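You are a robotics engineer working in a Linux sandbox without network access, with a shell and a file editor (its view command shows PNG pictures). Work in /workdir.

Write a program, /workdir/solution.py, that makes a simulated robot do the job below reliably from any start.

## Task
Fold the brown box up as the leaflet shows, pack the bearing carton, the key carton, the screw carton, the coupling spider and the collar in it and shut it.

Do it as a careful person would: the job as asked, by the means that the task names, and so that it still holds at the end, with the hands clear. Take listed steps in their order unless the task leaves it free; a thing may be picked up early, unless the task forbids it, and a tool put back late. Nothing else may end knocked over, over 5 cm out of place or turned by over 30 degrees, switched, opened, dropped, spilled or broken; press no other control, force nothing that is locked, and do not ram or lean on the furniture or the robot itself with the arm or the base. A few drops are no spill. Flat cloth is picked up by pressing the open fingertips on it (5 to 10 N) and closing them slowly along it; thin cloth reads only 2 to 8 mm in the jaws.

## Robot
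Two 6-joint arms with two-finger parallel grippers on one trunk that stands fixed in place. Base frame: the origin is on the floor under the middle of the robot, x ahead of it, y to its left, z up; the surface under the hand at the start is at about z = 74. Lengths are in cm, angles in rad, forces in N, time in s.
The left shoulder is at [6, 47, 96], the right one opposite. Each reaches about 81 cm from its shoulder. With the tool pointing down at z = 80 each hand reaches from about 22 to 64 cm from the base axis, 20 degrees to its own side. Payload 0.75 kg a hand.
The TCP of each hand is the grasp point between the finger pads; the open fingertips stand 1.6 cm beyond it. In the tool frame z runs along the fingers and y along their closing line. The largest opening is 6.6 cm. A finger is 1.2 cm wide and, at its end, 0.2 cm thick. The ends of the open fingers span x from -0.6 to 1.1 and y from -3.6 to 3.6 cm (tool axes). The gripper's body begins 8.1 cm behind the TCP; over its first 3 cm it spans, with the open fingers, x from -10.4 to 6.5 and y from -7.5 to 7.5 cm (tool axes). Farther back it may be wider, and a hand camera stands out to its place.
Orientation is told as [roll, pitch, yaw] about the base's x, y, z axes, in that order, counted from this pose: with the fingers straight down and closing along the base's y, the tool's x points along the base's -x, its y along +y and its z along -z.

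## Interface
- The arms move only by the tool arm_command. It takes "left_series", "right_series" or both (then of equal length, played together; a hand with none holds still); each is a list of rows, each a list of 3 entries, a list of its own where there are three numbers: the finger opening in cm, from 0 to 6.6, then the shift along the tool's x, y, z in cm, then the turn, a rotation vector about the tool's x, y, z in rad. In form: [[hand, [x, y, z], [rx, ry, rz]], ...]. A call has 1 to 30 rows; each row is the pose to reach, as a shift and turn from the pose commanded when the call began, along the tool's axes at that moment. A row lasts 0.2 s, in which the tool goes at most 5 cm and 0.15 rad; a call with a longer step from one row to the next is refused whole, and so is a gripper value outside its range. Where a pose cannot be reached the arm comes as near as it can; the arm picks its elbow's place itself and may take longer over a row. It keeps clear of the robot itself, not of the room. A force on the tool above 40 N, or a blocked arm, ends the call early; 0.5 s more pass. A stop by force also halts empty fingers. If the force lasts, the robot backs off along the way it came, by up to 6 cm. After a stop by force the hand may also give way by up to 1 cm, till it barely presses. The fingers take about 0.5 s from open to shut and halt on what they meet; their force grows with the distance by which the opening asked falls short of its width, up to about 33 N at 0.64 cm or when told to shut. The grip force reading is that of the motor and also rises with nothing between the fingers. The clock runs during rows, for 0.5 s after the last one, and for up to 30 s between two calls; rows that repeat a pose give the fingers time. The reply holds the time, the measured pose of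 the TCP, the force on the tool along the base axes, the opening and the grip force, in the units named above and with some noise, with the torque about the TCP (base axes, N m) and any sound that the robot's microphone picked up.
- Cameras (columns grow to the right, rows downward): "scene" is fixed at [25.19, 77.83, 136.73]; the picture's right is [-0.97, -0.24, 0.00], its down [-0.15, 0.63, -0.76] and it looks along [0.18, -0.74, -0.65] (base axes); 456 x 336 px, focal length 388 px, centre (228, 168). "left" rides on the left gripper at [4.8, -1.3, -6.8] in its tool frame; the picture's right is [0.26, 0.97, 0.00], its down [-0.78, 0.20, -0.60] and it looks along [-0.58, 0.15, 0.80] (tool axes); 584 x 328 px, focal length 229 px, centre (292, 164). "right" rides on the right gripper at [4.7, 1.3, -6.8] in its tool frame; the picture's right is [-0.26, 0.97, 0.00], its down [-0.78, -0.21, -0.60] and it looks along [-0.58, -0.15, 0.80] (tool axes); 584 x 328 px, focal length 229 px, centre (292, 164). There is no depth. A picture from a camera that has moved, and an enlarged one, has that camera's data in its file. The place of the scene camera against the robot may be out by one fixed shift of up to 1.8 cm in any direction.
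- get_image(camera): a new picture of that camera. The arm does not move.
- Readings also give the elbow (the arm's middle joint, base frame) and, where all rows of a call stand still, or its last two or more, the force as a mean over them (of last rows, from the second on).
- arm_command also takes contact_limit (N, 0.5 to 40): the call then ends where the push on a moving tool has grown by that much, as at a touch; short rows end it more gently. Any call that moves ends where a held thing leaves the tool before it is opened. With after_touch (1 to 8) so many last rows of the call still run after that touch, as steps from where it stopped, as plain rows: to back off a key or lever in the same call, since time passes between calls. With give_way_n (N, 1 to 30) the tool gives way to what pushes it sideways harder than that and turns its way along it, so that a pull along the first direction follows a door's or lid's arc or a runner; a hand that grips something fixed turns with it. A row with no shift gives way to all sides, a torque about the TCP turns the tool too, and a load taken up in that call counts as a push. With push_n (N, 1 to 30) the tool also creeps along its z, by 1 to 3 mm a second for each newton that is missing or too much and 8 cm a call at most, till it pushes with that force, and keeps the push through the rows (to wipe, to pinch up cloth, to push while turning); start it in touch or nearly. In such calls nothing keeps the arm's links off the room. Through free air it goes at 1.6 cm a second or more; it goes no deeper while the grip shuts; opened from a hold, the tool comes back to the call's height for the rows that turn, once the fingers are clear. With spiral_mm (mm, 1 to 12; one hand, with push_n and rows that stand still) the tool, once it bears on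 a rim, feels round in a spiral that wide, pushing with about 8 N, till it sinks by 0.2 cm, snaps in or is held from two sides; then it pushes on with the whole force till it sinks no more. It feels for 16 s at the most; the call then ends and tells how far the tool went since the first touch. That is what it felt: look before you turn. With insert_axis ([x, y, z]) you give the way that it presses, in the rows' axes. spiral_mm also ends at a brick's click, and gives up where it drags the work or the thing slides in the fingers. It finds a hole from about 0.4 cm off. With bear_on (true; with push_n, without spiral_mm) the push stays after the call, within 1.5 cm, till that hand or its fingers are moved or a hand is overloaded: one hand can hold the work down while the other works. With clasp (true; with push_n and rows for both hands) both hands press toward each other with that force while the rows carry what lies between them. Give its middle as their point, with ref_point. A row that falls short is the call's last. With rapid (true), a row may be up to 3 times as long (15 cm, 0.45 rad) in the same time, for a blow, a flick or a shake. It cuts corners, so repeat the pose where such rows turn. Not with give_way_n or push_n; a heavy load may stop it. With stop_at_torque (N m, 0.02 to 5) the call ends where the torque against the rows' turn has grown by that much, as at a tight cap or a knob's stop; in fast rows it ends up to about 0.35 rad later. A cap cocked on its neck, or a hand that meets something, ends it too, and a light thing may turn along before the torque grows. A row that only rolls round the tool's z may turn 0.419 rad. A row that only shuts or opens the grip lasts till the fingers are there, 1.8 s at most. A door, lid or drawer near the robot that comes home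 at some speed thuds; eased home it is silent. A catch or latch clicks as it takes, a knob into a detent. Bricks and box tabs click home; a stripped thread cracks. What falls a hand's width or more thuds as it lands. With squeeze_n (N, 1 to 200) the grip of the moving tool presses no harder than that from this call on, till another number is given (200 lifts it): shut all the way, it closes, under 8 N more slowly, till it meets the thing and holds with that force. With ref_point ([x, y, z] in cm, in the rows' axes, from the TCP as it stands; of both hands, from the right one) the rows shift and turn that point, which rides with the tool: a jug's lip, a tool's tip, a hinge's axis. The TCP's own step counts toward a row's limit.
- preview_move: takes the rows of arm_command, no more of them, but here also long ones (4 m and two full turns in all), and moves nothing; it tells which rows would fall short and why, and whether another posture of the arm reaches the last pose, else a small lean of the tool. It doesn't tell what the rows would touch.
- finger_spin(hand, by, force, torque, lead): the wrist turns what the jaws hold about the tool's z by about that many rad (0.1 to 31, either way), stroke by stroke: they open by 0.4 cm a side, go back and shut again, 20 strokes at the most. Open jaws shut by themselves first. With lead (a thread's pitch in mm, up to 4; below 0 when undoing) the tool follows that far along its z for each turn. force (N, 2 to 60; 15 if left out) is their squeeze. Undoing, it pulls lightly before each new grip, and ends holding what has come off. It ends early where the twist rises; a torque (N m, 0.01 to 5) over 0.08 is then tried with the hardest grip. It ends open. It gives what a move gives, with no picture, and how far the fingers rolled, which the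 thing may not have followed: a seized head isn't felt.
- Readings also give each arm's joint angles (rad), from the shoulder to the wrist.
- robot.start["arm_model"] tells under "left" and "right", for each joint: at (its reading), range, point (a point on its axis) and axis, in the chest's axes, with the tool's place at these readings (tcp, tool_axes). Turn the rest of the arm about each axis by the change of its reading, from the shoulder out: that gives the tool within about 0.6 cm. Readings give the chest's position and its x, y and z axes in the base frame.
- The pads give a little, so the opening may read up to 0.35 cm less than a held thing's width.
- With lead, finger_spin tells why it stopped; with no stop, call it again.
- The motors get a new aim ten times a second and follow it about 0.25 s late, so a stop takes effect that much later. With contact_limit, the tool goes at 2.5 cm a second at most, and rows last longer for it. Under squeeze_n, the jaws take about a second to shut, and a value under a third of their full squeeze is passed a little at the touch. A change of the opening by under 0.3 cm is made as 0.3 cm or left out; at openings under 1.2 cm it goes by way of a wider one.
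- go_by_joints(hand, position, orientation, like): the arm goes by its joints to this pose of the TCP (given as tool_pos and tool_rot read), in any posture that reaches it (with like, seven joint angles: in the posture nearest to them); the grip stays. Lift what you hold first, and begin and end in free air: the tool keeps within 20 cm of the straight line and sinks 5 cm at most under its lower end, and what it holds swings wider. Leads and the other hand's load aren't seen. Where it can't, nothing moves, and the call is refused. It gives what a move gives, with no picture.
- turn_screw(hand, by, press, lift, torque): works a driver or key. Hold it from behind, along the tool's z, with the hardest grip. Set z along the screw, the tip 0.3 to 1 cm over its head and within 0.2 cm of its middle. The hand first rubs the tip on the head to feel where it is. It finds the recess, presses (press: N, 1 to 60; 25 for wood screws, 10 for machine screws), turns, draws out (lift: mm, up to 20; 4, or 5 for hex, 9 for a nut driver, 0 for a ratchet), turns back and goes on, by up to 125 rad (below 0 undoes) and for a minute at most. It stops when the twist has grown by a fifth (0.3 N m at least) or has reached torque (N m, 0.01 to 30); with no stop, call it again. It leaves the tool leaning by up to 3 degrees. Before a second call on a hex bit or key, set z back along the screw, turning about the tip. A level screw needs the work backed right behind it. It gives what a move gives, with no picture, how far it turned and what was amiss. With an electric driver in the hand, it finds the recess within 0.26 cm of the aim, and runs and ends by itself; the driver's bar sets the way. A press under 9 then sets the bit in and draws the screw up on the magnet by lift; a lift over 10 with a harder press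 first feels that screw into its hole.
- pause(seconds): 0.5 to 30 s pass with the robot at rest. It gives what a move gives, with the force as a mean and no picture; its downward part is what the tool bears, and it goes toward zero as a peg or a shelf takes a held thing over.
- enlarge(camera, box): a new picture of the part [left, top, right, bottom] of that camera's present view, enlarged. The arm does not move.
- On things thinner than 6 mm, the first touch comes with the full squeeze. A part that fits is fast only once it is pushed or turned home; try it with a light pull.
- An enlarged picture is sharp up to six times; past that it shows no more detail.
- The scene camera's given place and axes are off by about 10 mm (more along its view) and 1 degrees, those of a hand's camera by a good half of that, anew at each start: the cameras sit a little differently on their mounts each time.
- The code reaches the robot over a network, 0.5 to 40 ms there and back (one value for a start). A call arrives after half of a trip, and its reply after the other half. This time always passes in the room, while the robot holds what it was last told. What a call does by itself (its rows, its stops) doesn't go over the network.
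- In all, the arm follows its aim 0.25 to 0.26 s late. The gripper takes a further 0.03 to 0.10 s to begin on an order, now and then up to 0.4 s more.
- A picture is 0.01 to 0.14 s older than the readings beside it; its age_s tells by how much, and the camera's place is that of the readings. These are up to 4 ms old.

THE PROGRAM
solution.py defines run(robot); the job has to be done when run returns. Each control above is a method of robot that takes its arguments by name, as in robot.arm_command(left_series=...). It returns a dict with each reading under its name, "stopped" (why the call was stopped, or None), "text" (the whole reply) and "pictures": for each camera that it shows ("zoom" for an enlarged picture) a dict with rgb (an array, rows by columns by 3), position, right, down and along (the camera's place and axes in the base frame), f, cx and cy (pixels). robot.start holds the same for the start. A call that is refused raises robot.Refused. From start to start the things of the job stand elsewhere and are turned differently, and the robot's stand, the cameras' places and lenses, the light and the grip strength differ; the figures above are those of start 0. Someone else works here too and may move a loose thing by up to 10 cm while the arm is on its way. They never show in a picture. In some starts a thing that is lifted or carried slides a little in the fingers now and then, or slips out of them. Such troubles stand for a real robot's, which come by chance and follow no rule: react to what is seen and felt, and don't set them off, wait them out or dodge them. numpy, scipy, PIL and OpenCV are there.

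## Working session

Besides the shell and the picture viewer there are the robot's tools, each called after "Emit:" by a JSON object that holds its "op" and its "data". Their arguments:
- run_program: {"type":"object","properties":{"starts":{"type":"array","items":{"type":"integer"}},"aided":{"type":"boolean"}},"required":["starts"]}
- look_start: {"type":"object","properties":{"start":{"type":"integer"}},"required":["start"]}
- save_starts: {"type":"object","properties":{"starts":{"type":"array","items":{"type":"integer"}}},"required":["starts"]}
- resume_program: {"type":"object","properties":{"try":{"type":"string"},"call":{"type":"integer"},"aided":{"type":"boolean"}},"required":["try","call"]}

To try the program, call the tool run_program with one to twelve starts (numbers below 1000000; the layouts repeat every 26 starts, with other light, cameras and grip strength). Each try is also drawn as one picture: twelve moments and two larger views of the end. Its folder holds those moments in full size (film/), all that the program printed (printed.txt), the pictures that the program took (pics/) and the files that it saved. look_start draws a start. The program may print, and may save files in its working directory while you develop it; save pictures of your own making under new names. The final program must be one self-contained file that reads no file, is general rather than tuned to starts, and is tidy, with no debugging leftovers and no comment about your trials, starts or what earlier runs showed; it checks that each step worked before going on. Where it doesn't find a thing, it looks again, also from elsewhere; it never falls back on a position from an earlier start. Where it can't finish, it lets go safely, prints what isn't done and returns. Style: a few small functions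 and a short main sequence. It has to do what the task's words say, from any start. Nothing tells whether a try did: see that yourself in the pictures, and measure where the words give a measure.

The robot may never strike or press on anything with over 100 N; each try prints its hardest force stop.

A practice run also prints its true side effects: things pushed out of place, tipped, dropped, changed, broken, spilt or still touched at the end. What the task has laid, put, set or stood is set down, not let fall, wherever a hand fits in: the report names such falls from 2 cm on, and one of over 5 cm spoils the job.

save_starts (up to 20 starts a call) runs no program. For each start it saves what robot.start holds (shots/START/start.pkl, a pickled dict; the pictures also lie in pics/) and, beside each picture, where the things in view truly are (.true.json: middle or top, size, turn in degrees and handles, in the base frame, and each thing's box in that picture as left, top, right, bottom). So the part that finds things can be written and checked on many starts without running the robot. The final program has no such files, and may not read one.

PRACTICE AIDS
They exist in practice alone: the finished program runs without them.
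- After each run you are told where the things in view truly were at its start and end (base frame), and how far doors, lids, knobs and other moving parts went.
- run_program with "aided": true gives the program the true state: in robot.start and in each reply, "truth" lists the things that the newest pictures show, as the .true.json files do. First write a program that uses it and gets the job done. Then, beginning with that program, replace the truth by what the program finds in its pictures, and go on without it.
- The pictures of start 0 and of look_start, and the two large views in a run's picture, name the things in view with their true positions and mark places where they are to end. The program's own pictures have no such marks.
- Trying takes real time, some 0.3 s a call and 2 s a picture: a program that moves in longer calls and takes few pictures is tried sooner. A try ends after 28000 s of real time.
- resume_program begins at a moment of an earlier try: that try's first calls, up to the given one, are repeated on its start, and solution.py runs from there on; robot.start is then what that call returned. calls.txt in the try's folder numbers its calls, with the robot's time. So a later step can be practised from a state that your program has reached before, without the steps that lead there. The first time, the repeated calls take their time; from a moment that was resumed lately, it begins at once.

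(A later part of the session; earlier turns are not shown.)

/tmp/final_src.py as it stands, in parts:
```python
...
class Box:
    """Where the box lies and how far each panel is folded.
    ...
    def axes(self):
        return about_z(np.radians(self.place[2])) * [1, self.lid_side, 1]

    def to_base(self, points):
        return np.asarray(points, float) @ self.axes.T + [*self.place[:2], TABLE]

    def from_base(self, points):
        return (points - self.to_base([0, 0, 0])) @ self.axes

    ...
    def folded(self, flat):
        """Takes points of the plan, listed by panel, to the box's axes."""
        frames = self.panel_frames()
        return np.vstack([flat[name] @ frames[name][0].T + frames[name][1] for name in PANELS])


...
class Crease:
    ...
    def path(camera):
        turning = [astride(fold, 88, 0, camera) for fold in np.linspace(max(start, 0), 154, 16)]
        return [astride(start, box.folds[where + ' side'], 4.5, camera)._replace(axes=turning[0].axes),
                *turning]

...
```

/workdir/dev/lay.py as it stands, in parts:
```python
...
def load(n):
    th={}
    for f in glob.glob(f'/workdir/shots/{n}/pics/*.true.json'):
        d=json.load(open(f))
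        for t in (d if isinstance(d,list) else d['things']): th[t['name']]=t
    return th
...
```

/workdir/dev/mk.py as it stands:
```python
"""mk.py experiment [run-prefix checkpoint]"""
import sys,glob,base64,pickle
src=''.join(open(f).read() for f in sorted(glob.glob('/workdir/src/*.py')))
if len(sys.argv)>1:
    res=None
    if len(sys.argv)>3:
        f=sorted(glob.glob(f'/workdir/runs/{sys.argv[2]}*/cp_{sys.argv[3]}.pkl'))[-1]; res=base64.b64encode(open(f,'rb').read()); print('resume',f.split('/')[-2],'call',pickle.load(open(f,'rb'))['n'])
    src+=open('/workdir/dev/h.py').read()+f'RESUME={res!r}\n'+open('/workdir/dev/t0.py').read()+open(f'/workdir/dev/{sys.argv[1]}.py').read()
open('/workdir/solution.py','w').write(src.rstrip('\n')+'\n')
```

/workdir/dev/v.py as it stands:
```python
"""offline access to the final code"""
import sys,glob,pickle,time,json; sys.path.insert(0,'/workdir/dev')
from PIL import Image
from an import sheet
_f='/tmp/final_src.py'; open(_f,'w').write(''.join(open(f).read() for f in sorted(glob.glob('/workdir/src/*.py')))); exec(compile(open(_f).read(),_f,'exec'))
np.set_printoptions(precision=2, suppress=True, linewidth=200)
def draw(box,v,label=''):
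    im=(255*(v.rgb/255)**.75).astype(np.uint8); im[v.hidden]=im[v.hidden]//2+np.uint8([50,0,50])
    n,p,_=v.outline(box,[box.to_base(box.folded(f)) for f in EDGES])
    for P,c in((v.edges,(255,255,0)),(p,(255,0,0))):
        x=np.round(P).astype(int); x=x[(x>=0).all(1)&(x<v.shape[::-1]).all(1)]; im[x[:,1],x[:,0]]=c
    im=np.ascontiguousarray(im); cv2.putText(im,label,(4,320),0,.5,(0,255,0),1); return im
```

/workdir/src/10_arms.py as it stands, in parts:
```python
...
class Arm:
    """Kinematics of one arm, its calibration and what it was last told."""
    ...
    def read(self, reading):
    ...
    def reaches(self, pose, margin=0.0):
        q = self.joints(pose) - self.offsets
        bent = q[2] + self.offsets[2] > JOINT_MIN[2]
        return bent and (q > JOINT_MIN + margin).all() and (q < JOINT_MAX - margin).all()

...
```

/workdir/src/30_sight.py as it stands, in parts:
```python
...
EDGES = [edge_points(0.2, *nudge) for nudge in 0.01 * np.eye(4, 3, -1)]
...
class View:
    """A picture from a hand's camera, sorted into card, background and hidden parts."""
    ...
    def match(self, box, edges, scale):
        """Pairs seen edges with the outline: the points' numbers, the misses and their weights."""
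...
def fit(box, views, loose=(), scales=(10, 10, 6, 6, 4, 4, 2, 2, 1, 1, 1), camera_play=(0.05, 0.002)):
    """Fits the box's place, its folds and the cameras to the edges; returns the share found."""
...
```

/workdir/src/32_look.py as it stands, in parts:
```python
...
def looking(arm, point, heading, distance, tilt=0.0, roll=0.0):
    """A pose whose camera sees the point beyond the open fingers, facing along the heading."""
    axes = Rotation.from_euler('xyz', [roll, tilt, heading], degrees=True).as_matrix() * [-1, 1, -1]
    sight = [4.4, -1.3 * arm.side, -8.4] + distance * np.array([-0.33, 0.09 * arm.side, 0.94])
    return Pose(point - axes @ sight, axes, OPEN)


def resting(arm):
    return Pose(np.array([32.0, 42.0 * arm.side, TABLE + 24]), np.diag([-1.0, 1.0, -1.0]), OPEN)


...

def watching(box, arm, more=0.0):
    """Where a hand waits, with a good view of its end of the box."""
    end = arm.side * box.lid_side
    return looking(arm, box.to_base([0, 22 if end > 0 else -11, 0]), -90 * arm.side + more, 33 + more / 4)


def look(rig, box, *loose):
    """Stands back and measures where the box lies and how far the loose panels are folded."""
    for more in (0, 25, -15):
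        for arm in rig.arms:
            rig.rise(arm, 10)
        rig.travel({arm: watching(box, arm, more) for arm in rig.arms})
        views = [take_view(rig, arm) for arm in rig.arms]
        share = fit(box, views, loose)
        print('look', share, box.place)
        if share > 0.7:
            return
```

```bash
cd /workdir; python dev/lay.py; cat dev/geo.py | head -60; python - <<'E'
import sys; sys.path.insert(0,'dev')
from lay import load
th=load(17)
for k,t in th.items():
    if not k.startswith('brown box '): print(k,t.get('centre'),t.get('size'),t.get('yaw'))
E
```

```text
1 no coupling spider
"""offline geometry: gripper, box, renderer"""
import numpy as np, cv2
from scipy.spatial import ConvexHull, cKDTree
from scipy.spatial.transform import Rotation as Rot
from PIL import Image
def rv(v): return Rot.from_rotvec(v).as_matrix()
def cub(x0,x1,y0,y1,z0,z1): return np.array([[x,y,z] for x in(x0,x1) for y in(y0,y1) for z in(z0,z1)],float)
def gripper(w):
    """convex parts in the tool frame (TCP origin)"""
    P=[]
    for s in(1,-1):
        f=[]
        for z,x0,x1,y0,y1 in((1.6,-.1,.8,0,.15),(-3.4,-2.2,1.7,.35,2.3),(-4.9,-2.7,2.7,.45,2.6),(-5.6,-2.4,2.4,.5,2.6)):
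            f+=[[x,s*(w/2+y),z] for x in(x0,x1) for y in(y0,y1)]
        P.append(np.array(f))
    for s in(1,-1): P.append(cub(-1.9,1.9,s*(w/2+.6),s*(w/2+2.6),-8.1,-5.6))
    P+=[cub(-3,3,-7.5,7.5,-10.6,-8.1),cub(3,6.5,-2.3,2.3,-9.9,-7.2),cub(-11.2,-3,-2.3,2.3,-13.6,-9.2),cub(-3.7,2.5,-2.5,2.5,-21,-10.6)]
    return P
def faces(P):
    H=ConvexHull(P);return [P[s] for s in H.simplices]
def cloud(parts,d=.5):
    o=[]
    for P in parts:
        for t in faces(P):
            n=max(1,int(max(np.linalg.norm(t-np.roll(t,1,0),axis=1))/d))
            a,b=np.meshgrid(np.arange(n+1),np.arange(n+1));k=a+b<=n
            o.append(t[0]+a[k,None]/n*(t[1]-t[0])+b[k,None]/n*(t[2]-t[0]))
    o=np.vstack(o);return o[np.unique(np.round(o/(d*.6)),axis=0,return_index=True)[1]]
def mir(p): return [(-u,v) for u,v in p[::-1]]
def sym(p): return p+mir(p)
FE=[(8.54,-8.32),(8.54,-14.13),(11.8,-14.13),(12.8,-12.13),(12.8,-8.32)];BE=[(12.8,8.32),(12.8,11.88),(11.8,13.85),(8.55,13.85),(8.55,8.32)]
SD=[(8.15,-8.32),(13,-8.32),(13,8.32),(8.15,8.32)];WG=[(7.7,14.08),(8.6,14.3),(9.25,14.7),(10.18,15.66),(10.97,16.9),(11.8,18.47),(11.8,27.55),(7.7,29.1)]
PAN={'floor':(None,0,0,sym([(8.15,-8.65),(8.15,8.65)])),'rs':('floor',(8.15,0),(0,-1),SD),'ls':('floor',(-8.15,0),(0,1),mir(SD)),
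'rfe':('rs',(0,-8.32),(-1,0),FE),'lfe':('ls',(0,-8.32),(-1,0),mir(FE)),'rbe':('rs',(0,8.32),(1,0),BE),'lbe':('ls',(0,8.32),(1,0),mir(BE)),
'fw':('floor',(0,-8.65),(-1,0),sym([(8.3,-13.46),(8.3,-8.65)])),'wt':('fw',(0,-13.46),(-1,0),sym([(7.93,-14.12),(7.93,-13.46)])),'iw':('wt',(0,-14.12),(-1,0),sym([(7.56,-18.5),(7.93,-14.12)])),
'bw':('floor',(0,8.65),(1,0),sym([(8.18,8.65),(8.18,13.45)])),'lid':('bw',(0,13.45),(1,0),sym([(7.7,13.45),(7.7,29.75)])),'flap':('lid',(0,29.75),(1,0),sym([(7.3,29.75),(6.1,33.72)])),
'rw':('lid',(7.7,0),(0,-1),WG),'lw':('lid',(-7.7,0),(0,1),mir(WG))}
def frames(ang):
    T={}
    for n,(par,pv,ax,poly) in PAN.items():
        if par is None:T[n]=(np.eye(3),np.array([0,0,.15]));continue
        R,t=T[par];Q=rv(np.array([*ax,0.])*np.radians(ang.get(n,0)));p=np.array([*pv,0.]);T[n]=(R@Q,t+R@(p-Q@p))
    return T
def boxparts(ang):
    T=frames(ang);return {n:np.array([[u,v,z] for u,v in PAN[n][3] for z in(-.15,.15)])@T[n][0].T+T[n][1] for n in PAN}
def render(items,az,el,c,scale=11,size=(440,360)):
    az,el=np.radians([az,el]);d=np.array([np.cos(az)*np.cos(el),np.sin(az)*np.cos(el),np.sin(el)]);r=np.array([-np.sin(az),np.cos(az),0]);up=np.cross(d,r)
    W,H=size;im=np.full((H,W,3),235,np.uint8);Z=np.full((H,W),-1e9);ID=np.zeros((H,W));L=np.array([.3,.5,.8])
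    for k,(P,col) in enumerate(items):
        Hh=ConvexHull(P)
        for s,e in zip(Hh.simplices,Hh.equations):
            n=e[:3]
            if n@d<=1e-3:continue
            t=P[s]-c;x=np.c_[t@r*scale+W/2,H/2-t@up*scale];m=np.zeros((H,W),np.uint8);cv2.fillConvexPoly(m,np.round(x*16).astype(np.int32),1,shift=4)
            yy,xx=np.nonzero(m);z=(n@t[0]-(xx-W/2)/scale*(n@r)-(H/2-yy)/scale*(n@up))/(n@d);z=np.clip(z,(t@d).min(),(t@d).max());g=z>Z[yy,xx]
            Z[yy[g],xx[g]]=z[g];im[yy[g],xx[g]]=np.clip(np.array(col)*(.7+.2*(n@L)+.15*(n@d)),0,255);ID[yy[g],xx[g]]=k+1
    e=(ID!=np.roll(ID,1,0))|(ID!=np.roll(ID,1,1));im[e]=im[e]//2
    return im
brown box [34.8, 2.0, 74.1] [16.3, 17.3, 0.3] 2.0
bearing carton [59.6, 17.3, 74.9] [5.2, 5.2, 1.8] -93.0
key carton [54.4, 9.2, 74.9] [5.6, 3.6, 1.8] -106.0
screw carton [57.0, -0.6, 75.0] [5.0, 4.0, 2.0] 59.0
coupling spider [59.1, -12.1, 74.8] [4.4, 3.9, 1.6] 162.0
collar [57.5, -25.2, 74.8] [4.0, 4.0, 1.6] -1.0
```

View /workdir/view/a.png

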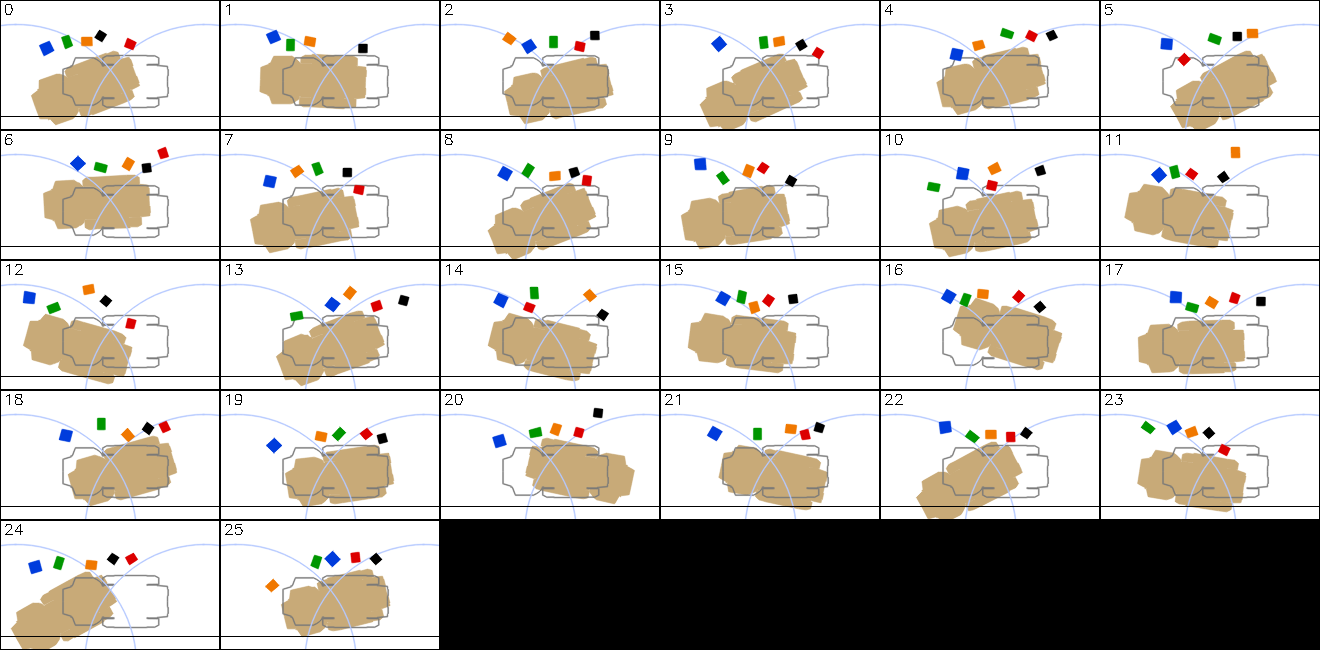

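View /workdir/start0/pics/000_scene.png

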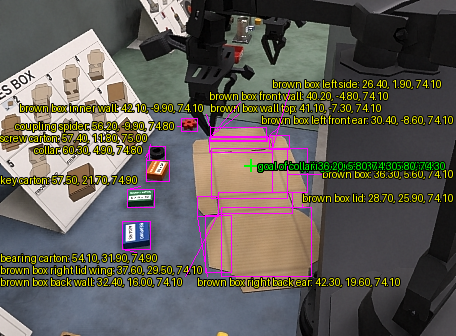

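```bash
cd /workdir; python - <<'E'
s=open('src/32_look.py').read()
a=s.index('def watching'); b=s.index('def look(')
s=s[:a]+'''def watching(box, arm, more=0.0):
    """Where a hand waits, with a good view of its end of the box."""
    point = box.to_base([0, 22 if arm.side == box.lid_side else -11, 0])
    for tilt, aside in product(range(0, -21, -5), range(0, 13, 3)):
        pose = looking(arm, point + [0, aside * arm.side, 0], -90 * arm.side + more, 33 + more / 4, tilt)
        if arm.reaches(pose, 0.1):
            return pose
    return resting(arm)


'''+s[b:]
open('src/32_look.py','w').write(s)
E
python dev/mk.py t5; for n in 17 20 24 5 16 12; do echo == $n; python dev/mock.py $n 2>&1 | cut -c1-150 | grep -v '^\[' | tail -8; done
```

```text
== 17
calibrated 26 0.21294680209179032
CHECKPOINT cal 80
look 0.9984508133230054 [34.79  2.01  2.02]
   err True
trim [0.0, 0.0]
look 0.9945736434108527 [34.   -7.99  0.01]
   err True
== 20
CHECKPOINT cal 81
look 0.9960285941223193 [ 38.94  -7.53 -11.99]
   err True
call 89 ['land', 'drag'] platform 14.6 hands 99.0 q5 1.18 body z 8.3 q2 1.13
call 94 ['drag', 'trial'] platform 9.1 hands 4.1 q5 0.43 body z 8.3 q2 1.13
trim [0.0, 0.0]
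look 0.9976525821596244 [33.97 -8.02  0.01]
   err True
== 24
look 0.9953183520599251 [35.09 16.97 28.95]
   err True
call 89 ['land', 'drag'] platform 1.3 hands 99.0 q5 0.21 body z 8.3 q2 0.23
call 93 ['land', 'drag'] platform 10.0 hands 99.0 q5 0.70 body z 4.8 q2 1.13
call 94 ['drag', 'trial'] platform 1.3 hands 3.9 q5 0.21 body z 4.8 q2 1.14
trim [0.0, 0.0]
look 0.9937646141855028 [33.99 -8.01 -0.02]
   err True
== 5
calibrated 26 0.21291234011274704
CHECKPOINT cal 81
look 0.993421052631579 [ 35.68 -12.89  27.98]
   err True
trim [0.0, 0.0]
look 0.9960967993754879 [33.99 -8.   -0.  ]
   err True
== 16
CHECKPOINT cal 81
look 0.996548748921484 [ 39.47 -15.59 -16.99]
   err True
call 89 ['land', 'drag'] platform 20.0 hands 99.0 q5 1.17 body z 8.2 q2 1.12
call 94 ['drag', 'trial'] platform 8.9 hands 3.4 q5 0.58 body z 8.2 q2 1.12
trim [0.0, 0.0]
look 0.9960998439937597 [33.99 -7.99  0.  ]
   err True
== 12
calibrated 25 0.20284125534469005
CHECKPOINT cal 81
look 0.9974160206718347 [ 32.26   9.31 -15.97]
   err True
trim [0.0, 0.0]
look 0.9552469135802469 [33.99 -7.99  0.01]
   err True
```

Emit:
{"op": "run_program", "data": {"starts": [17,20,24,5,16,12], "aided": true}}

```text
start 17: the program ran to its end; ended at 140 s after 94 calls; force stops 1, the hardest at 40 N; side effects: spares box lid is still touched; picture: runs/072_start17/film.png
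truly, at the start (base frame, cm): brown box middle [34.8, 2.0, 74.1], turned 2.0 degrees; bearing carton middle [59.6, 17.3, 74.9], turned -93.0 degrees; brown box inside top [34.8, 2.2, 74.3], turned 2.0 degrees; key carton middle [54.4, 9.2, 74.9], turned -106.0 degrees; screw carton middle [57.0, -0.6, 75.0], turned 59.0 degrees; coupling spider middle [59.1, -12.1, 74.8], turned 162.0 degrees; collar middle [57.5, -25.2, 74.8], turned -1.0 degrees; brown box inner wall middle [35.5, -14.5, 74.1], turned to 0.0 degrees (shut 90.0, open 0.0); brown box wall top middle [35.4, -11.8, 74.1], turned to -0.0 degrees (shut 90.0, open 0.0); brown box front wall middle [35.2, -9.0, 74.1], turned to -0.0 degrees (shut 90.0, open 0.0); brown box left front ear middle [24.7, -9.7, 74.1], turned to -0.0 degrees (shut 90.0, open 0.0); brown box lid middle [33.8, 23.6, 74.1], turned to 0.0 degrees (shut 90.0, open 0.0); brown box back wall middle [34.3, 13.1, 74.1], turned to -0.0 degrees (shut 90.0, open 0.0); brown box right front ear middle [45.8, -8.7, 74.1], turned to -0.0 degrees (shut 90.0, open 0.0); brown box right lid wing middle [43.4, 24.4, 74.1], turned to 0.0 degrees (shut 90.0, open 0.0); brown box right back ear middle [44.8, 13.5, 74.1], turned to 0.0 degrees (shut 90.0, open 0.0)
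truly, at the end (base frame, cm): brown box middle [34.6, -2.0, 74.1], turned 0.0 degrees; bearing carton middle [59.6, 17.3, 74.9], turned -93.0 degrees; brown box inside top [34.6, -1.8, 74.3], turned 0.0 degrees; key carton middle [54.4, 9.2, 74.9], turned -106.0 degrees; screw carton middle [57.0, -0.6, 75.0], turned 59.0 degrees; coupling spider middle [59.1, -12.1, 74.8], turned 162.0 degrees; collar middle [57.5, -25.2, 74.8], turned -1.0 degrees; brown box lid middle [34.8, 19.7, 74.1], turned to 0.0 degrees (shut 90.0, open 0.0); brown box back wall middle [34.7, 9.1, 74.1], turned to -0.0 degrees (shut 90.0, open 0.0); brown box front wall middle [34.5, -13.1, 74.2], turned to 0.0 degrees (shut 90.0, open 0.0); brown box right lid wing middle [44.3, 19.9, 74.2], turned to 0.7 degrees (shut 90.0, open 0.0); brown box wall top middle [34.5, -15.8, 74.2], turned to 0.0 degrees (shut 90.0, open 0.0); brown box right side middle [45.2, -2.0, 74.2], turned to 0.3 degrees (shut 90.0, open 0.0); brown box right back ear middle [45.2, 9.0, 74.2], turned to 0.4 degrees (shut 90.0, open 0.0); brown box left side middle [24.1, -1.9, 74.2], turned to 0.0 degrees (shut 90.0, open 0.0); brown box left lid wing middle [25.2, 20.0, 74.2], turned to 0.3 degrees (shut 90.0, open 0.0)
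truly, parts that move: brown box inner wall turns from 90 (shut) to 0 (open) degrees: 0 at the start, 0 to 0 on the way, 0 at the end; brown box wall top turns from 90 (shut) to 0 (open) degrees: -0 at the start, -0 to -0 on the way, 0 at the end; brown box front wall turns from 90 (shut) to 0 (open) degrees: -0 at the start, -0 to -0 on the way, 0 at the end; brown box left front ear turns from 90 (shut) to 0 (open) degrees: -0 at the start, -0 to -0 on the way, -0 at the end; brown box lid turns from 90 (shut) to 0 (open) degrees: 0 at the start, 0 to 0 on the way, 0 at the end; brown box back wall turns from 90 (shut) to 0 (open) degrees: -0 at the start, -0 to -0 on the way, -0 at the end; brown box right front ear turns from 90 (shut) to 0 (open) degrees: -0 at the start, -0 to -0 on the way, -0 at the end; brown box right lid wing turns from 90 (shut) to 0 (open) degrees: 0 at the start, 0 to 0.7 on the way, 0.7 at the end

start 20: the program ran to its end; ended at 181 s after 113 calls; force stops 0; side effects: none; picture: runs/072_start20/film.png
truly, at the start (base frame, cm): brown box middle [39.0, -7.5, 74.1], turned 168.0 degrees; bearing carton middle [53.0, 25.5, 74.9], turned 17.0 degrees; brown box inside top [38.9, -7.6, 74.3], turned 168.0 degrees; key carton middle [57.0, 7.5, 74.9], turned -79.0 degrees; screw carton middle [58.7, -2.7, 75.0], turned 160.0 degrees; coupling spider middle [57.1, -14.2, 74.8], turned 165.0 degrees; collar middle [66.9, -23.8, 74.8], turned 83.0 degrees; brown box right front ear middle [31.0, 5.7, 74.1], turned to -0.0 degrees (shut 90.0, open 0.0); brown box right back ear middle [26.4, -16.0, 74.1], turned to 0.0 degrees (shut 90.0, open 0.0); brown box back wall middle [36.7, -18.3, 74.1], turned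 to 0.0 degrees (shut 90.0, open 0.0); brown box inner wall middle [42.4, 8.7, 74.1], turned to 0.0 degrees (shut 90.0, open 0.0); brown box wall top middle [41.9, 6.0, 74.1], turned to 0.0 degrees (shut 90.0, open 0.0); brown box front wall middle [41.3, 3.4, 74.1], turned to -0.0 degrees (shut 90.0, open 0.0); brown box right lid wing middle [25.0, -26.9, 74.1], turned to 0.0 degrees (shut 90.0, open 0.0); brown box lid middle [34.4, -28.6, 74.1], turned to 0.0 degrees (shut 90.0, open 0.0); yellow hex key middle [30.5, 41.5, 80.0], turned -90.0 degrees
truly, at the end (base frame, cm): brown box middle [35.3, -8.0, 74.1], turned 176.0 degrees; bearing carton middle [53.0, 25.5, 74.9], turned 17.0 degrees; brown box inside top [35.3, -8.2, 74.3], turned 176.0 degrees; key carton middle [57.0, 7.5, 74.9], turned -79.0 degrees; screw carton middle [58.7, -2.7, 75.0], turned 160.0 degrees; coupling spider middle [57.1, -14.2, 74.8], turned 165.0 degrees; collar middle [66.9, -23.8, 74.8], turned 83.0 degrees; brown box inner wall middle [36.3, 8.5, 74.2], turned to -0.0 degrees (shut 90.0, open 0.0); brown box wall top middle [36.1, 5.8, 74.2], turned to -0.0 degrees (shut 90.0, open 0.0); brown box lid flap middle [33.3, -39.7, 74.2], turned to 0.1 degrees (shut 90.0, open 0.0); brown box front wall middle [36.0, 3.0, 74.2], turned to 0.3 degrees (shut 90.0, open 0.0); brown box lid middle [33.9, -29.6, 74.2], turned to -0.0 degrees (shut 90.0, open 0.0); brown box right front ear middle [25.4, 3.9, 74.2], turned to 0.0 degrees (shut 90.0, open 0.0); brown box right lid wing middle [24.4, -29.3, 74.2], turned to 0.2 degrees (shut 90.0, open 0.0); brown box left lid wing middle [43.4, -30.5, 74.2], turned to 0.3 degrees (shut 90.0, open 0.0); brown box left front ear middle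 [46.5, 2.5, 74.2], turned to 0.0 degrees (shut 90.0, open 0.0)
truly, parts that move: brown box right front ear turns from 90 (shut) to 0 (open) degrees: -0 at the start, -0 to -0 on the way, 0 at the end; brown box right back ear turns from 90 (shut) to 0 (open) degrees: 0 at the start, 0 to 0 on the way, 0 at the end; brown box back wall turns from 90 (shut) to 0 (open) degrees: 0 at the start, 0 to 0 on the way, 0 at the end; brown box inner wall turns from 90 (shut) to 0 (open) degrees: 0 at the start, 0 to 0 on the way, -0 at the end; brown box wall top turns from 90 (shut) to 0 (open) degrees: 0 at the start, 0 to 0 on the way, -0 at the end; brown box front wall turns from 90 (shut) to 0 (open) degrees: -0 at the start, -0 to 0.3 on the way, 0.3 at the end; brown box right lid wing turns from 90 (shut) to 0 (open) degrees: 0 at the start, 0 to 0.2 on the way, 0.2 at the end; brown box lid turns from 90 (shut) to 0 (open) degrees: 0 at the start, 0 to 0 on the way, -0 at the end

start 24: the program ran to its end; ended at 139 s after 94 calls; force stops 1, the hardest at 40 N; side effects: spares box lid is still touched; picture: runs/072_start24/film.png
truly, at the start (base frame, cm): brown box middle [35.1, 17.0, 74.1], turned 29.0 degrees; bearing carton middle [54.8, 37.6, 74.9], turned -75.0 degrees; brown box inside top [35.0, 17.1, 74.3], turned 29.0 degrees; key carton middle [56.8, 25.8, 74.9], turned 162.0 degrees; screw carton middle [55.7, 9.6, 75.0], turned -98.0 degrees; coupling spider middle [59.0, -10.5, 74.8], turned -61.0 degrees; collar middle [58.8, -1.3, 74.8], turned -35.0 degrees; brown box left front ear middle [31.4, 2.0, 74.1], turned to -0.0 degrees (shut 90.0, open 0.0); brown box inner wall middle [43.2, 2.6, 74.1], turned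 to 0.0 degrees (shut 90.0, open 0.0); brown box wall top middle [41.9, 5.0, 74.1], turned to -0.0 degrees (shut 90.0, open 0.0); brown box front wall middle [40.5, 7.3, 74.1], turned to -0.0 degrees (shut 90.0, open 0.0); brown box right back ear middle [38.8, 31.8, 74.1], turned to 0.0 degrees (shut 90.0, open 0.0); brown box left side middle [25.9, 11.8, 74.1], turned to 0.0 degrees (shut 90.0, open 0.0); brown box right side middle [44.3, 22.2, 74.1], turned to -0.0 degrees (shut 90.0, open 0.0); brown box back wall middle [29.6, 26.6, 74.1], turned to -0.0 degrees (shut 90.0, open 0.0); brown box right front ear middle [49.8, 12.4, 74.1], turned to -0.0 degrees (shut 90.0, open 0.0)
truly, at the end (base frame, cm): brown box middle [35.1, 10.6, 74.2], turned 21.0 degrees; bearing carton middle [54.8, 37.6, 74.9], turned -75.0 degrees; brown box inside top [35.0, 10.7, 74.3], turned 21.0 degrees; key carton middle [56.8, 25.8, 74.9], turned 162.0 degrees; screw carton middle [55.7, 9.6, 75.0], turned -98.0 degrees; coupling spider middle [59.0, -10.5, 74.8], turned -61.0 degrees; collar middle [58.8, -1.3, 74.8], turned -35.0 degrees; brown box lid middle [27.3, 30.7, 74.1], turned to 0.0 degrees (shut 90.0, open 0.0); brown box back wall middle [31.1, 20.9, 74.2], turned to -0.0 degrees (shut 90.0, open 0.0); brown box front wall middle [39.1, 0.2, 74.2], turned to 0.2 degrees (shut 90.0, open 0.0); brown box right lid wing middle [36.1, 34.5, 74.2], turned to 0.7 degrees (shut 90.0, open 0.0); brown box wall top middle [40.1, -2.3, 74.2], turned to -0.0 degrees (shut 90.0, open 0.0); brown box left side middle [25.2, 6.8, 74.2], turned to 0.3 degrees (shut 90.0, open 0.0); brown box right back ear middle [40.9, 24.7, 74.2], turned to 0.3 degrees (shut 90.0, open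 0.0); brown box right side middle [44.9, 14.4, 74.2], turned to 0.3 degrees (shut 90.0, open 0.0); brown box left lid wing middle [18.2, 27.6, 74.2], turned to 0.3 degrees (shut 90.0, open 0.0)
truly, parts that move: brown box left front ear turns from 90 (shut) to 0 (open) degrees: -0 at the start, -0 to -0 on the way, -0 at the end; brown box inner wall turns from 90 (shut) to 0 (open) degrees: 0 at the start, 0 to 0 on the way, 0 at the end; brown box wall top turns from 90 (shut) to 0 (open) degrees: -0 at the start, -0 to -0 on the way, -0 at the end; brown box front wall turns from 90 (shut) to 0 (open) degrees: -0 at the start, -0 to 0.2 on the way, 0.2 at the end; brown box right back ear turns from 90 (shut) to 0 (open) degrees: 0 at the start, 0 to 0.3 on the way, 0.3 at the end; brown box left side turns from 90 (shut) to 0 (open) degrees: 0 at the start, 0 to 0.3 on the way, 0.3 at the end; brown box right side turns from 90 (shut) to 0 (open) degrees: -0 at the start, -0 to 0.3 on the way, 0.3 at the end; brown box back wall turns from 90 (shut) to 0 (open) degrees: -0 at the start, -0 to -0 on the way, -0 at the end

start 5: the program ran to its end; ended at 219 s after 136 calls; force stops 0; side effects: spares box is still touched; picture: runs/072_start5/film.png
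truly, at the start (base frame, cm): brown box middle [35.7, -12.9, 74.1], turned 28.0 degrees; bearing carton middle [56.3, 21.9, 74.9], turned 86.0 degrees; brown box inside top [35.7, -12.8, 74.3], turned 28.0 degrees; key carton middle [58.8, -2.1, 74.9], turned 73.0 degrees; screw carton middle [61.4, -21.0, 75.0], turned 91.0 degrees; coupling spider middle [48.6, 13.2, 74.8], turned 135.0 degrees; collar middle [60.0, -13.4, 74.8], turned -90.0 degrees; brown box right lid wing middle [34.0, 10.9, 74.1], turned to 0.0 degrees (shut 90.0, open 0.0); brown box lid middle [25.7, 6.2, 74.1], turned to -0.0 degrees (shut 90.0, open 0.0); brown box front wall middle [40.9, -22.7, 74.1], turned to -0.0 degrees (shut 90.0, open 0.0); brown box right back ear middle [39.9, 1.7, 74.1], turned to 0.0 degrees (shut 90.0, open 0.0); brown box lid flap middle [21.0, 15.2, 74.1], turned to 0.0 degrees (shut 90.0, open 0.0); brown box wall top middle [42.2, -25.2, 74.1], turned to 0.0 degrees (shut 90.0, open 0.0); brown box left front ear middle [31.6, -27.8, 74.1], turned to -0.0 degrees (shut 90.0, open 0.0); brown box inner wall middle [43.4, -27.5, 74.1], turned to 0.0 degrees (shut 90.0, open 0.0); brown box left side middle [26.4, -17.8, 74.1], turned to 0.0 degrees (shut 90.0, open 0.0)
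truly, at the end (base frame, cm): brown box middle [34.2, -8.1, 74.1], turned 5.0 degrees; bearing carton middle [56.3, 21.9, 74.9], turned 86.0 degrees; brown box inside top [34.2, -7.9, 74.3], turned 5.0 degrees; key carton middle [58.8, -2.1, 74.9], turned 73.0 degrees; screw carton middle [61.4, -21.0, 75.0], turned 91.0 degrees; coupling spider middle [48.6, 13.2, 74.8], turned 135.0 degrees; collar middle [60.0, -13.4, 74.8], turned -90.0 degrees; brown box lid middle [32.4, 13.5, 74.1], turned to -0.0 degrees (shut 90.0, open 0.0); brown box back wall middle [33.2, 3.0, 74.1], turned to 0.0 degrees (shut 90.0, open 0.0); brown box front wall middle [35.1, -19.1, 74.2], turned to 0.0 degrees (shut 90.0, open 0.0); brown box right lid wing middle [41.9, 14.6, 74.2], turned to 0.7 degrees (shut 90.0, open 0.0); brown box wall top middle [35.3, -21.8, 74.2], turned to -0.0 degrees (shut 90.0, open 0.0); brown box right back ear middle [43.8, 3.8, 74.2], turned to 0.2 degrees (shut 90.0, open 0.0); brown box right side middle [44.7, -7.2, 74.2], turned to 0.4 degrees (shut 90.0, open 0.0); brown box left side middle [23.6, -8.9, 74.2], turned to 0.4 degrees (shut 90.0, open 0.0); brown box left lid wing middle [22.8, 13.0, 74.2], turned to 0.3 degrees (shut 90.0, open 0.0)
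truly, parts that move: brown box right lid wing turns from 90 (shut) to 0 (open) degrees: 0 at the start, 0 to 0.7 on the way, 0.7 at the end; brown box lid turns from 90 (shut) to 0 (open) degrees: -0 at the start, -0.1 to 0.1 on the way, -0 at the end; brown box front wall turns from 90 (shut) to 0 (open) degrees: -0 at the start, -0 to 0.2 on the way, 0 at the end; brown box right back ear turns from 90 (shut) to 0 (open) degrees: 0 at the start, 0 to 0.2 on the way, 0.2 at the end; brown box lid flap turns from 90 (shut) to 0 (open) degrees: 0 at the start, 0 to 0.8 on the way, 0.7 at the end; brown box wall top turns from 90 (shut) to 0 (open) degrees: 0 at the start, 0 to 0 on the way, -0 at the end; brown box left front ear turns from 90 (shut) to 0 (open) degrees: -0 at the start, -0 to 0.2 on the way, 0.2 at the end; brown box inner wall turns from 90 (shut) to 0 (open) degrees: 0 at the start, 0 to 0 on the way, -0 at the end

start 16: the program ran to its end; ended at 174 s after 113 calls; force stops 0; side effects: none; picture: runs/072_start16/film.png
truly, at the start (base frame, cm): brown box middle [39.5, -15.6, 74.1], turned -17.0 degrees; bearing carton middle [60.0, 20.9, 74.9], turned -31.0 degrees; brown box inside top [39.5, -15.5, 74.3], turned -17.0 degrees; key carton middle [58.4, 12.5, 74.9], turned 159.0 degrees; screw carton middle [61.1, 3.8, 75.0], turned 85.0 degrees; coupling spider middle [60.0, -14.1, 74.8], turned -42.0 degrees; collar middle [54.7, -24.7, 74.8], turned 40.0 degrees; brown box left lid wing middle [36.8, 8.2, 74.1], turned to 0.0 degrees (shut 90.0, open 0.0); brown box front wall middle [36.2, -26.2, 74.1], turned to -0.0 degrees (shut 90.0, open 0.0); brown box wall top middle [35.4, -28.8, 74.1], turned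 to 0.0 degrees (shut 90.0, open 0.0); brown box left front ear middle [26.1, -23.3, 74.1], turned to -0.0 degrees (shut 90.0, open 0.0); brown box inner wall middle [34.6, -31.4, 74.1], turned to 0.0 degrees (shut 90.0, open 0.0); brown box left back ear middle [32.6, -2.0, 74.1], turned to 0.0 degrees (shut 90.0, open 0.0); brown box left side middle [29.4, -12.5, 74.1], turned to 0.0 degrees (shut 90.0, open 0.0); brown box lid middle [45.8, 5.1, 74.1], turned to 0.0 degrees (shut 90.0, open 0.0); brown box right front ear middle [46.3, -29.5, 74.1], turned to 0.0 degrees (shut 90.0, open 0.0)
truly, at the end (base frame, cm): brown box middle [34.4, -8.4, 74.2], turned -3.0 degrees; bearing carton middle [60.0, 20.9, 74.9], turned -31.0 degrees; brown box inside top [34.4, -8.2, 74.3], turned -3.0 degrees; key carton middle [58.4, 12.5, 74.9], turned 159.0 degrees; screw carton middle [61.1, 3.8, 75.0], turned 85.0 degrees; coupling spider middle [60.0, -14.1, 74.8], turned -42.0 degrees; collar middle [54.7, -24.7, 74.8], turned 40.0 degrees; brown box inner wall middle [33.5, -24.9, 74.2], turned to -0.0 degrees (shut 90.0, open 0.0); brown box lid flap middle [35.9, 23.3, 74.2], turned to 0.8 degrees (shut 90.0, open 0.0); brown box wall top middle [33.7, -22.2, 74.2], turned to -0.0 degrees (shut 90.0, open 0.0); brown box front wall middle [33.8, -19.5, 74.2], turned to 0.2 degrees (shut 90.0, open 0.0); brown box lid middle [35.4, 13.2, 74.1], turned to 0.0 degrees (shut 90.0, open 0.0); brown box left lid wing middle [25.9, 14.0, 74.2], turned to 1.4 degrees (shut 90.0, open 0.0); yellow hex key middle [30.5, 41.5, 80.0], turned -90.0 degrees; brown box left front ear middle [23.3, -19.1, 74.2], turned to 0.0 degrees (shut 90.0, open 0.0); brown box right front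 ear middle [44.3, -20.1, 74.2], turned to 0.1 degrees (shut 90.0, open 0.0)
truly, parts that move: brown box left lid wing turns from 90 (shut) to 0 (open) degrees: 0 at the start, 0 to 1.4 on the way, 1.4 at the end; brown box front wall turns from 90 (shut) to 0 (open) degrees: -0 at the start, -0 to 0.2 on the way, 0.2 at the end; brown box wall top turns from 90 (shut) to 0 (open) degrees: 0 at the start, 0 to 0 on the way, -0 at the end; brown box left front ear turns from 90 (shut) to 0 (open) degrees: -0 at the start, -0 to -0 on the way, 0 at the end; brown box inner wall turns from 90 (shut) to 0 (open) degrees: 0 at the start, 0 to 0 on the way, -0 at the end; brown box left back ear turns from 90 (shut) to 0 (open) degrees: 0 at the start, 0 to 0.4 on the way, 0.4 at the end; brown box left side turns from 90 (shut) to 0 (open) degrees: 0 at the start, 0 to 0.6 on the way, 0.6 at the end; brown box lid turns from 90 (shut) to 0 (open) degrees: 0 at the start, 0 to 0.1 on the way, 0 at the end

start 12: the program ran to its end; ended at 139 s after 94 calls; force stops 1, the hardest at 40 N; side effects: spares box lid is still touched; picture: runs/072_start12/film.png
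truly, at the start (base frame, cm): brown box middle [32.3, 9.3, 74.1], turned -16.0 degrees; bearing carton middle [59.5, 40.6, 74.9], turned 173.0 degrees; brown box inside top [32.4, 9.5, 74.3], turned -16.0 degrees; key carton middle [54.3, 28.4, 74.9], turned 112.0 degrees; screw carton middle [63.6, 10.9, 75.0], turned 99.0 degrees; coupling spider middle [46.4, -10.2, 74.8], turned 166.0 degrees; collar middle [57.7, 2.3, 74.8], turned -129.0 degrees; brown box right front ear middle [39.3, -4.5, 74.1], turned to -0.0 degrees (shut 90.0, open 0.0); brown box wall top middle [28.4, -4.0, 74.1], turned to -0.0 degrees (shut 90.0, open 0.0); brown box front wall middle [29.2, -1.3, 74.1], turned to -0.0 degrees (shut 90.0, open 0.0); brown box inner wall middle [27.6, -6.5, 74.1], turned to 0.0 degrees (shut 90.0, open 0.0); brown box lid middle [38.4, 30.1, 74.1], turned to 0.0 degrees (shut 90.0, open 0.0); brown box right side middle [42.4, 6.3, 74.1], turned to 0.0 degrees (shut 90.0, open 0.0); brown box left lid wing middle [29.3, 33.1, 74.1], turned to 0.0 degrees (shut 90.0, open 0.0); brown box right lid wing middle [47.7, 27.7, 74.1], turned to 0.0 degrees (shut 90.0, open 0.0); brown box back wall middle [35.4, 19.9, 74.1], turned to -0.0 degrees (shut 90.0, open 0.0)
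truly, at the end (base frame, cm): brown box middle [33.0, 0.1, 74.1], turned -13.0 degrees; bearing carton middle [59.5, 40.6, 74.9], turned 173.0 degrees; brown box inside top [33.0, 0.3, 74.3], turned -13.0 degrees; key carton middle [54.3, 28.4, 74.9], turned 112.0 degrees; screw carton middle [63.6, 10.9, 75.0], turned 99.0 degrees; coupling spider middle [46.4, -10.2, 74.8], turned 166.0 degrees; collar middle [57.7, 2.3, 74.8], turned -129.0 degrees; brown box lid middle [37.8, 21.2, 74.1], turned to 0.0 degrees (shut 90.0, open 0.0); brown box front wall middle [30.5, -10.7, 74.2], turned to 0.1 degrees (shut 90.0, open 0.0); brown box back wall middle [35.5, 10.9, 74.2], turned to -0.0 degrees (shut 90.0, open 0.0); brown box right lid wing middle [47.2, 19.3, 74.2], turned to 1.2 degrees (shut 90.0, open 0.0); brown box wall top middle [29.9, -13.4, 74.2], turned to -0.0 degrees (shut 90.0, open 0.0); brown box right side middle [43.3, -2.3, 74.2], turned to 0.4 degrees (shut 90.0, open 0.0); brown box right back ear middle [45.7, 8.5, 74.2], turned to 0.0 degrees (shut 90.0, open 0.0); brown box right front ear middle [40.7, -13.2, 74.2], turned to 0.0 degrees (shut 90.0, open 0.0); brown box inner wall middle [29.2, -16.0, 74.2], turned to -0.0 degrees (shut 90.0, open 0.0)
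truly, parts that move: brown box right front ear turns from 90 (shut) to 0 (open) degrees: -0 at the start, -0 to -0 on the way, 0 at the end; brown box wall top turns from 90 (shut) to 0 (open) degrees: -0 at the start, -0 to -0 on the way, -0 at the end; brown box front wall turns from 90 (shut) to 0 (open) degrees: -0 at the start, -0 to 0.1 on the way, 0.1 at the end; brown box inner wall turns from 90 (shut) to 0 (open) degrees: 0 at the start, 0 to 0 on the way, -0 at the end; brown box lid turns from 90 (shut) to 0 (open) degrees: 0 at the start, 0 to 0.1 on the way, 0 at the end; brown box right side turns from 90 (shut) to 0 (open) degrees: 0 at the start, 0 to 0.4 on the way, 0.4 at the end; brown box left lid wing turns from 90 (shut) to 0 (open) degrees: 0 at the start, 0 to 0 on the way, 0 at the end; brown box right lid wing turns from 90 (shut) to 0 (open) degrees: 0 at the start, 0 to 1.2 on the way, 1.2 at the end
```

```bash
cd /workdir; for d in runs/072*; do echo == $d; cut -c1-160 $d/out.txt | grep -v CHECK; done
```

```text
== runs/072_start12
calibrated 26 0.7733713323014586
[ 31.79   9.4  -16.44] 1 true [ 32.3    9.3  -16.13] 1
[-0.07  0.21 -0.29  0.05  1.94  4.14] [ 0.64  0.01 -0.2 ] [ 0.33 -0.43  0.09]
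[-0.96 -0.13 -0.28  3.46  1.59 -2.25] [ 0.69 -0.26 -0.37] [-0.17  0.02  0.01]
look 0.9931914893617021 [ 31.8    9.44 -16.5 ]
   err [-0.5   0.14 -0.37]
FAILED stopped in row 18 (left hand): the force on the tool passed its limit at 40 N (the readings are from after the stop); the commanded pose is now the measu
== runs/072_start16
calibrated 26 0.8498170463345011
[ 39.61 -15.32 -16.37] 1 true [ 39.5  -15.6  -17.26] 1
[ 2.1   0.68 -0.44 -3.92  1.76 -3.23] [ 0.83 -0.34 -0.53] [-0.27 -0.06 -0.07]
[ 0.99  0.44 -0.65 -0.73 -0.98 -5.77] [-0.74  0.92  0.23] [ 0.14 -0.13 -0.35]
look 0.9927477840451249 [ 39.63 -15.31 -16.44]
   err [0.13 0.29 0.96]
trim [-0.4, -0.03]
look 0.9919883466860888 [35.13 -8.6  -4.95]
   err [0.13 0.2  0.36]
trim [-0.32, -0.05]
look 0.9893373952779894 [34.43 -8.17 -2.18]
   err [0.03 0.23 1.15]
== runs/072_start17
calibrated 26 0.8132389287943013
[34.46  2.    1.87] 1 true [34.8   2.    2.39] 1
[-2.35  0.82 -0.72  5.46 -0.36  3.19] [ 0.23 -0.23 -0.4 ] [ 0.46 -0.05  0.12]
[-0.01 -0.31  0.01 -1.24  2.66  2.53] [-0.28  0.41  0.16] [ 0.24 -0.05 -0.01]
look 0.9823889739663093 [34.47  1.94  1.85]
   err [-0.33 -0.06 -0.15]
FAILED stopped in row 11 (left hand): the force on the tool passed its limit at 40 N (the readings are from after the stop); the commanded pose is now the measu
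== runs/072_start20
calibrated 21 0.6884161576077533
[ 38.56  -7.48 -12.38] -1 true [ 39.    -7.5  -12.05] -1
[ 0.54  0.29 -0.07 -2.16  0.39  2.32] [-0.17 -0.31  0.05] [-0.06  0.35  0.13]
[-1.59 -0.14  0.25  3.4   1.27  0.87] [ 0.37 -0.25 -1.83] [ 0.06 -0.14  0.08]
look 0.9931565440547476 [ 38.54  -7.45 -12.35]
   err [-0.46  0.05 -0.4 ]
trim [-0.26, -0.08]
look 0.995301487862177 [35.57 -7.94 -6.49]
   err [-0.43 -0.04 -0.52]
trim [-0.23, -0.07]
look 0.9884080370942813 [34.82 -8.04 -3.82]
   err [-0.48 -0.04 -0.49]
== runs/072_start24
calibrated 23 0.6250657102124877
[34.69 16.94 29.96] 1 true [35.1  17.   29.15] 1
[ 1.42  0.47 -0.85 -2.34  2.84 -0.65] [ 1.22 -0.58 -0.78] [0.37 0.44 0.02]
[ 0.43  0.29 -0.05 -0.24 -0.44  0.68] [-0.32  0.31  0.05] [-0.51 -0.03 -0.05]
look 0.8436363636363636 [34.69 16.97 29.95]
   err [-0.41 -0.03  1.03]
FAILED stopped in row 13 (left hand): the force on the tool passed its limit at 40 N (the readings are from after the stop); the commanded pose is now the measu
== runs/072_start5
calibrated 24 0.665582152944128
[ 35.79 -13.09  27.27] 1 true [ 35.7  -12.9   27.78] 1
[-0.62  0.33 -0.37  0.51 -1.46  3.46] [-0.16 -0.03 -0.61] [ 0.09 -0.49  0.11]
[-1.64 -0.42  0.08  3.51  0.75  1.2 ] [ 0.07 -0.42  0.37] [-0.22 -0.18  0.11]
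look 0.8855250709555346 [ 35.83 -13.16  27.32]
   err [ 0.13 -0.26 -0.72]
trim [-0.23, 0.12]
look 0.9443137254901961 [34.82 -9.27 10.73]
   err [ 0.12 -0.27 -0.58]
trim [-0.22, 0.09]
look 0.9657097288676236 [34.3  -8.39  6.05]
   err [ 0.1  -0.19 -0.59]
trim [-0.21, 0.08]
look 0.9832402234636871 [34.23 -8.27  4.61]
   err [ 0.13 -0.27 -0.64]
trim [-0.18, 0.12]
```

```bash
cd /workdir; cat >> dev/v.py <<'E'
def load_run(d,by=None):
    P=pickle.load(open(d+'/pics.pkl','rb')); fs=[f for f in sorted(glob.glob(d+'/pics/*.png')) if '/000_' not in f and f.endswith(('left.png','right.png'))]
    assert len(fs)==len(P),(len(fs),len(P))
    for p,f in zip(P,fs): p['file']=f
    return [p for p in P if by is None or by in p['by']]
def view_of(p,arm=None):
    if arm is None: arm=Arm.__new__(Arm); arm.__dict__.update(p['arm'])
    arm.width=p['arm']['width']
    return View(arm,dict(p['pic'],rgb=np.array(Image.open(p['file']).convert('RGB'))))
E
cat > /tmp/c1.py <<'E'
exec(open('/workdir/dev/v.py').read())
D={}
for d in sorted(glob.glob('/workdir/runs/072*')):
    P=load_run(d,'calibrate'); cp=pickle.load(open(d+'/cp_cal.pkl','rb')); out=[]
    tb=Box(P[0]['true'][0],P[0]['true'][1])
    for p in P:
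        a=Arm.__new__(Arm); a.__dict__.update(cp['arms'][p['hand']=='right']); v=view_of(p,a)
        b=Box(cp['box']['place'],cp['box']['lid_side']); sh=fit(b,[v],(),(8,5,3,2,1,1,1,1),(1.5,.06))
        n,m=v.match(b,[b.to_base(b.folded(f)) for f in EDGES],1)
        out.append(dict(hand=p['hand'],q=v.encoders,marks=v.marks,targets=v.targets,across=v.across,w=v.weights,n=n,m=m,eye=b.from_base(v.eye),axes=b.axes.T@v.axes,f=v.focal,c=v.centre,sh=sh,seat=a.seat,slack=p['arm']['slack'],true=p['true'],file=p['file']))
    D[d[-7:]]=out; print(d,[o['f'] for o in out][::13],' '.join('%.2f/%.2f'%(o['sh'],np.sqrt(np.mean((o['m']*o['w'])**2))) for o in out))
pickle.dump(D,open('/tmp/c1.pkl','wb'))
E
python /tmp/c1.py
```

```text
/workdir/runs/072_start12 [229.4, 229.4] 0.98/0.27 0.89/0.20 0.98/0.21 0.98/0.17 0.92/0.29 0.98/0.14 0.98/0.28 0.95/0.22 0.99/0.22 0.97/0.36 0.98/0.25 0.99/0.21 0.99/0.21 0.92/0.17 0.97/0.25 0.98/0.28 1.00/0.22 0.97/0.33 0.99/0.19 0.98/0.22 0.97/0.31 0.98/0.21 0.95/0.32 1.00/0.26 0.85/0.31 0.98/0.15
/workdir/runs/072_start16 [229.4, 229.4] 0.97/0.23 0.98/0.23 0.98/0.20 0.98/0.21 0.99/0.23 0.98/0.23 0.98/0.22 0.97/0.22 0.99/0.16 0.99/0.18 0.96/0.23 1.00/0.24 0.98/0.24 0.99/0.23 0.99/0.25 0.98/0.31 0.97/0.24 0.99/0.18 0.99/0.20 0.99/0.25 0.96/0.26 0.97/0.20 0.95/0.24 0.98/0.34 0.95/0.19 0.97/0.17
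/workdir/runs/072_start17 [229.4, 229.4] 0.96/0.27 0.98/0.18 0.99/0.19 0.98/0.22 0.99/0.22 0.98/0.19 0.97/0.27 1.00/0.18 0.99/0.24 0.93/0.26 0.98/0.30 0.99/0.19 0.99/0.15 0.98/0.23 0.99/0.34 0.97/0.15 0.98/0.17 0.98/0.25 0.98/0.16 0.98/0.15 0.99/0.21 0.97/0.17 0.98/0.25 0.98/0.27 0.98/0.34 0.98/0.22
/workdir/runs/072_start20 [229.4, 229.4] 0.97/0.19 0.58/0.13 0.96/0.16 0.90/0.13 0.99/0.17 0.99/0.16 0.97/0.21 0.99/0.20 0.98/0.31 0.99/0.19 0.94/0.17 0.96/0.30 0.99/0.21 1.00/0.18 0.98/0.16 0.98/0.19 0.99/0.14 1.00/0.19 0.99/0.17 0.97/0.28 0.97/0.20 0.99/0.26 0.98/0.21 0.97/0.20 0.97/0.27 0.99/0.17
/workdir/runs/072_start24 [229.4, 229.4] 0.79/0.21 0.91/0.25 0.96/0.19 0.90/0.17 0.96/0.23 0.71/0.28 0.98/0.25 0.89/0.25 1.00/0.14 0.98/0.27 0.98/0.22 0.89/0.15 0.82/0.24 0.98/0.22 0.83/0.20 0.75/0.29 0.89/0.17 0.81/0.18 0.80/0.10 0.83/0.20 0.96/0.23 0.79/0.24 0.99/0.19 0.98/0.16 0.98/0.22 0.89/0.15
/workdir/runs/072_start5 [229.4, 229.4] 0.99/0.21 0.81/0.19 0.81/0.30 0.86/0.21 0.91/0.22 0.99/0.17 0.91/0.17 0.96/0.22 0.86/0.23 0.73/0.23 0.88/0.20 0.91/0.20 0.83/0.18 0.99/0.24 0.92/0.23 0.90/0.16 0.93/0.17 0.84/0.22 0.95/0.15 0.94/0.21 0.82/0.24 0.97/0.18 0.83/0.22 0.99/0.15 0.92/0.27 0.77/0.20
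```

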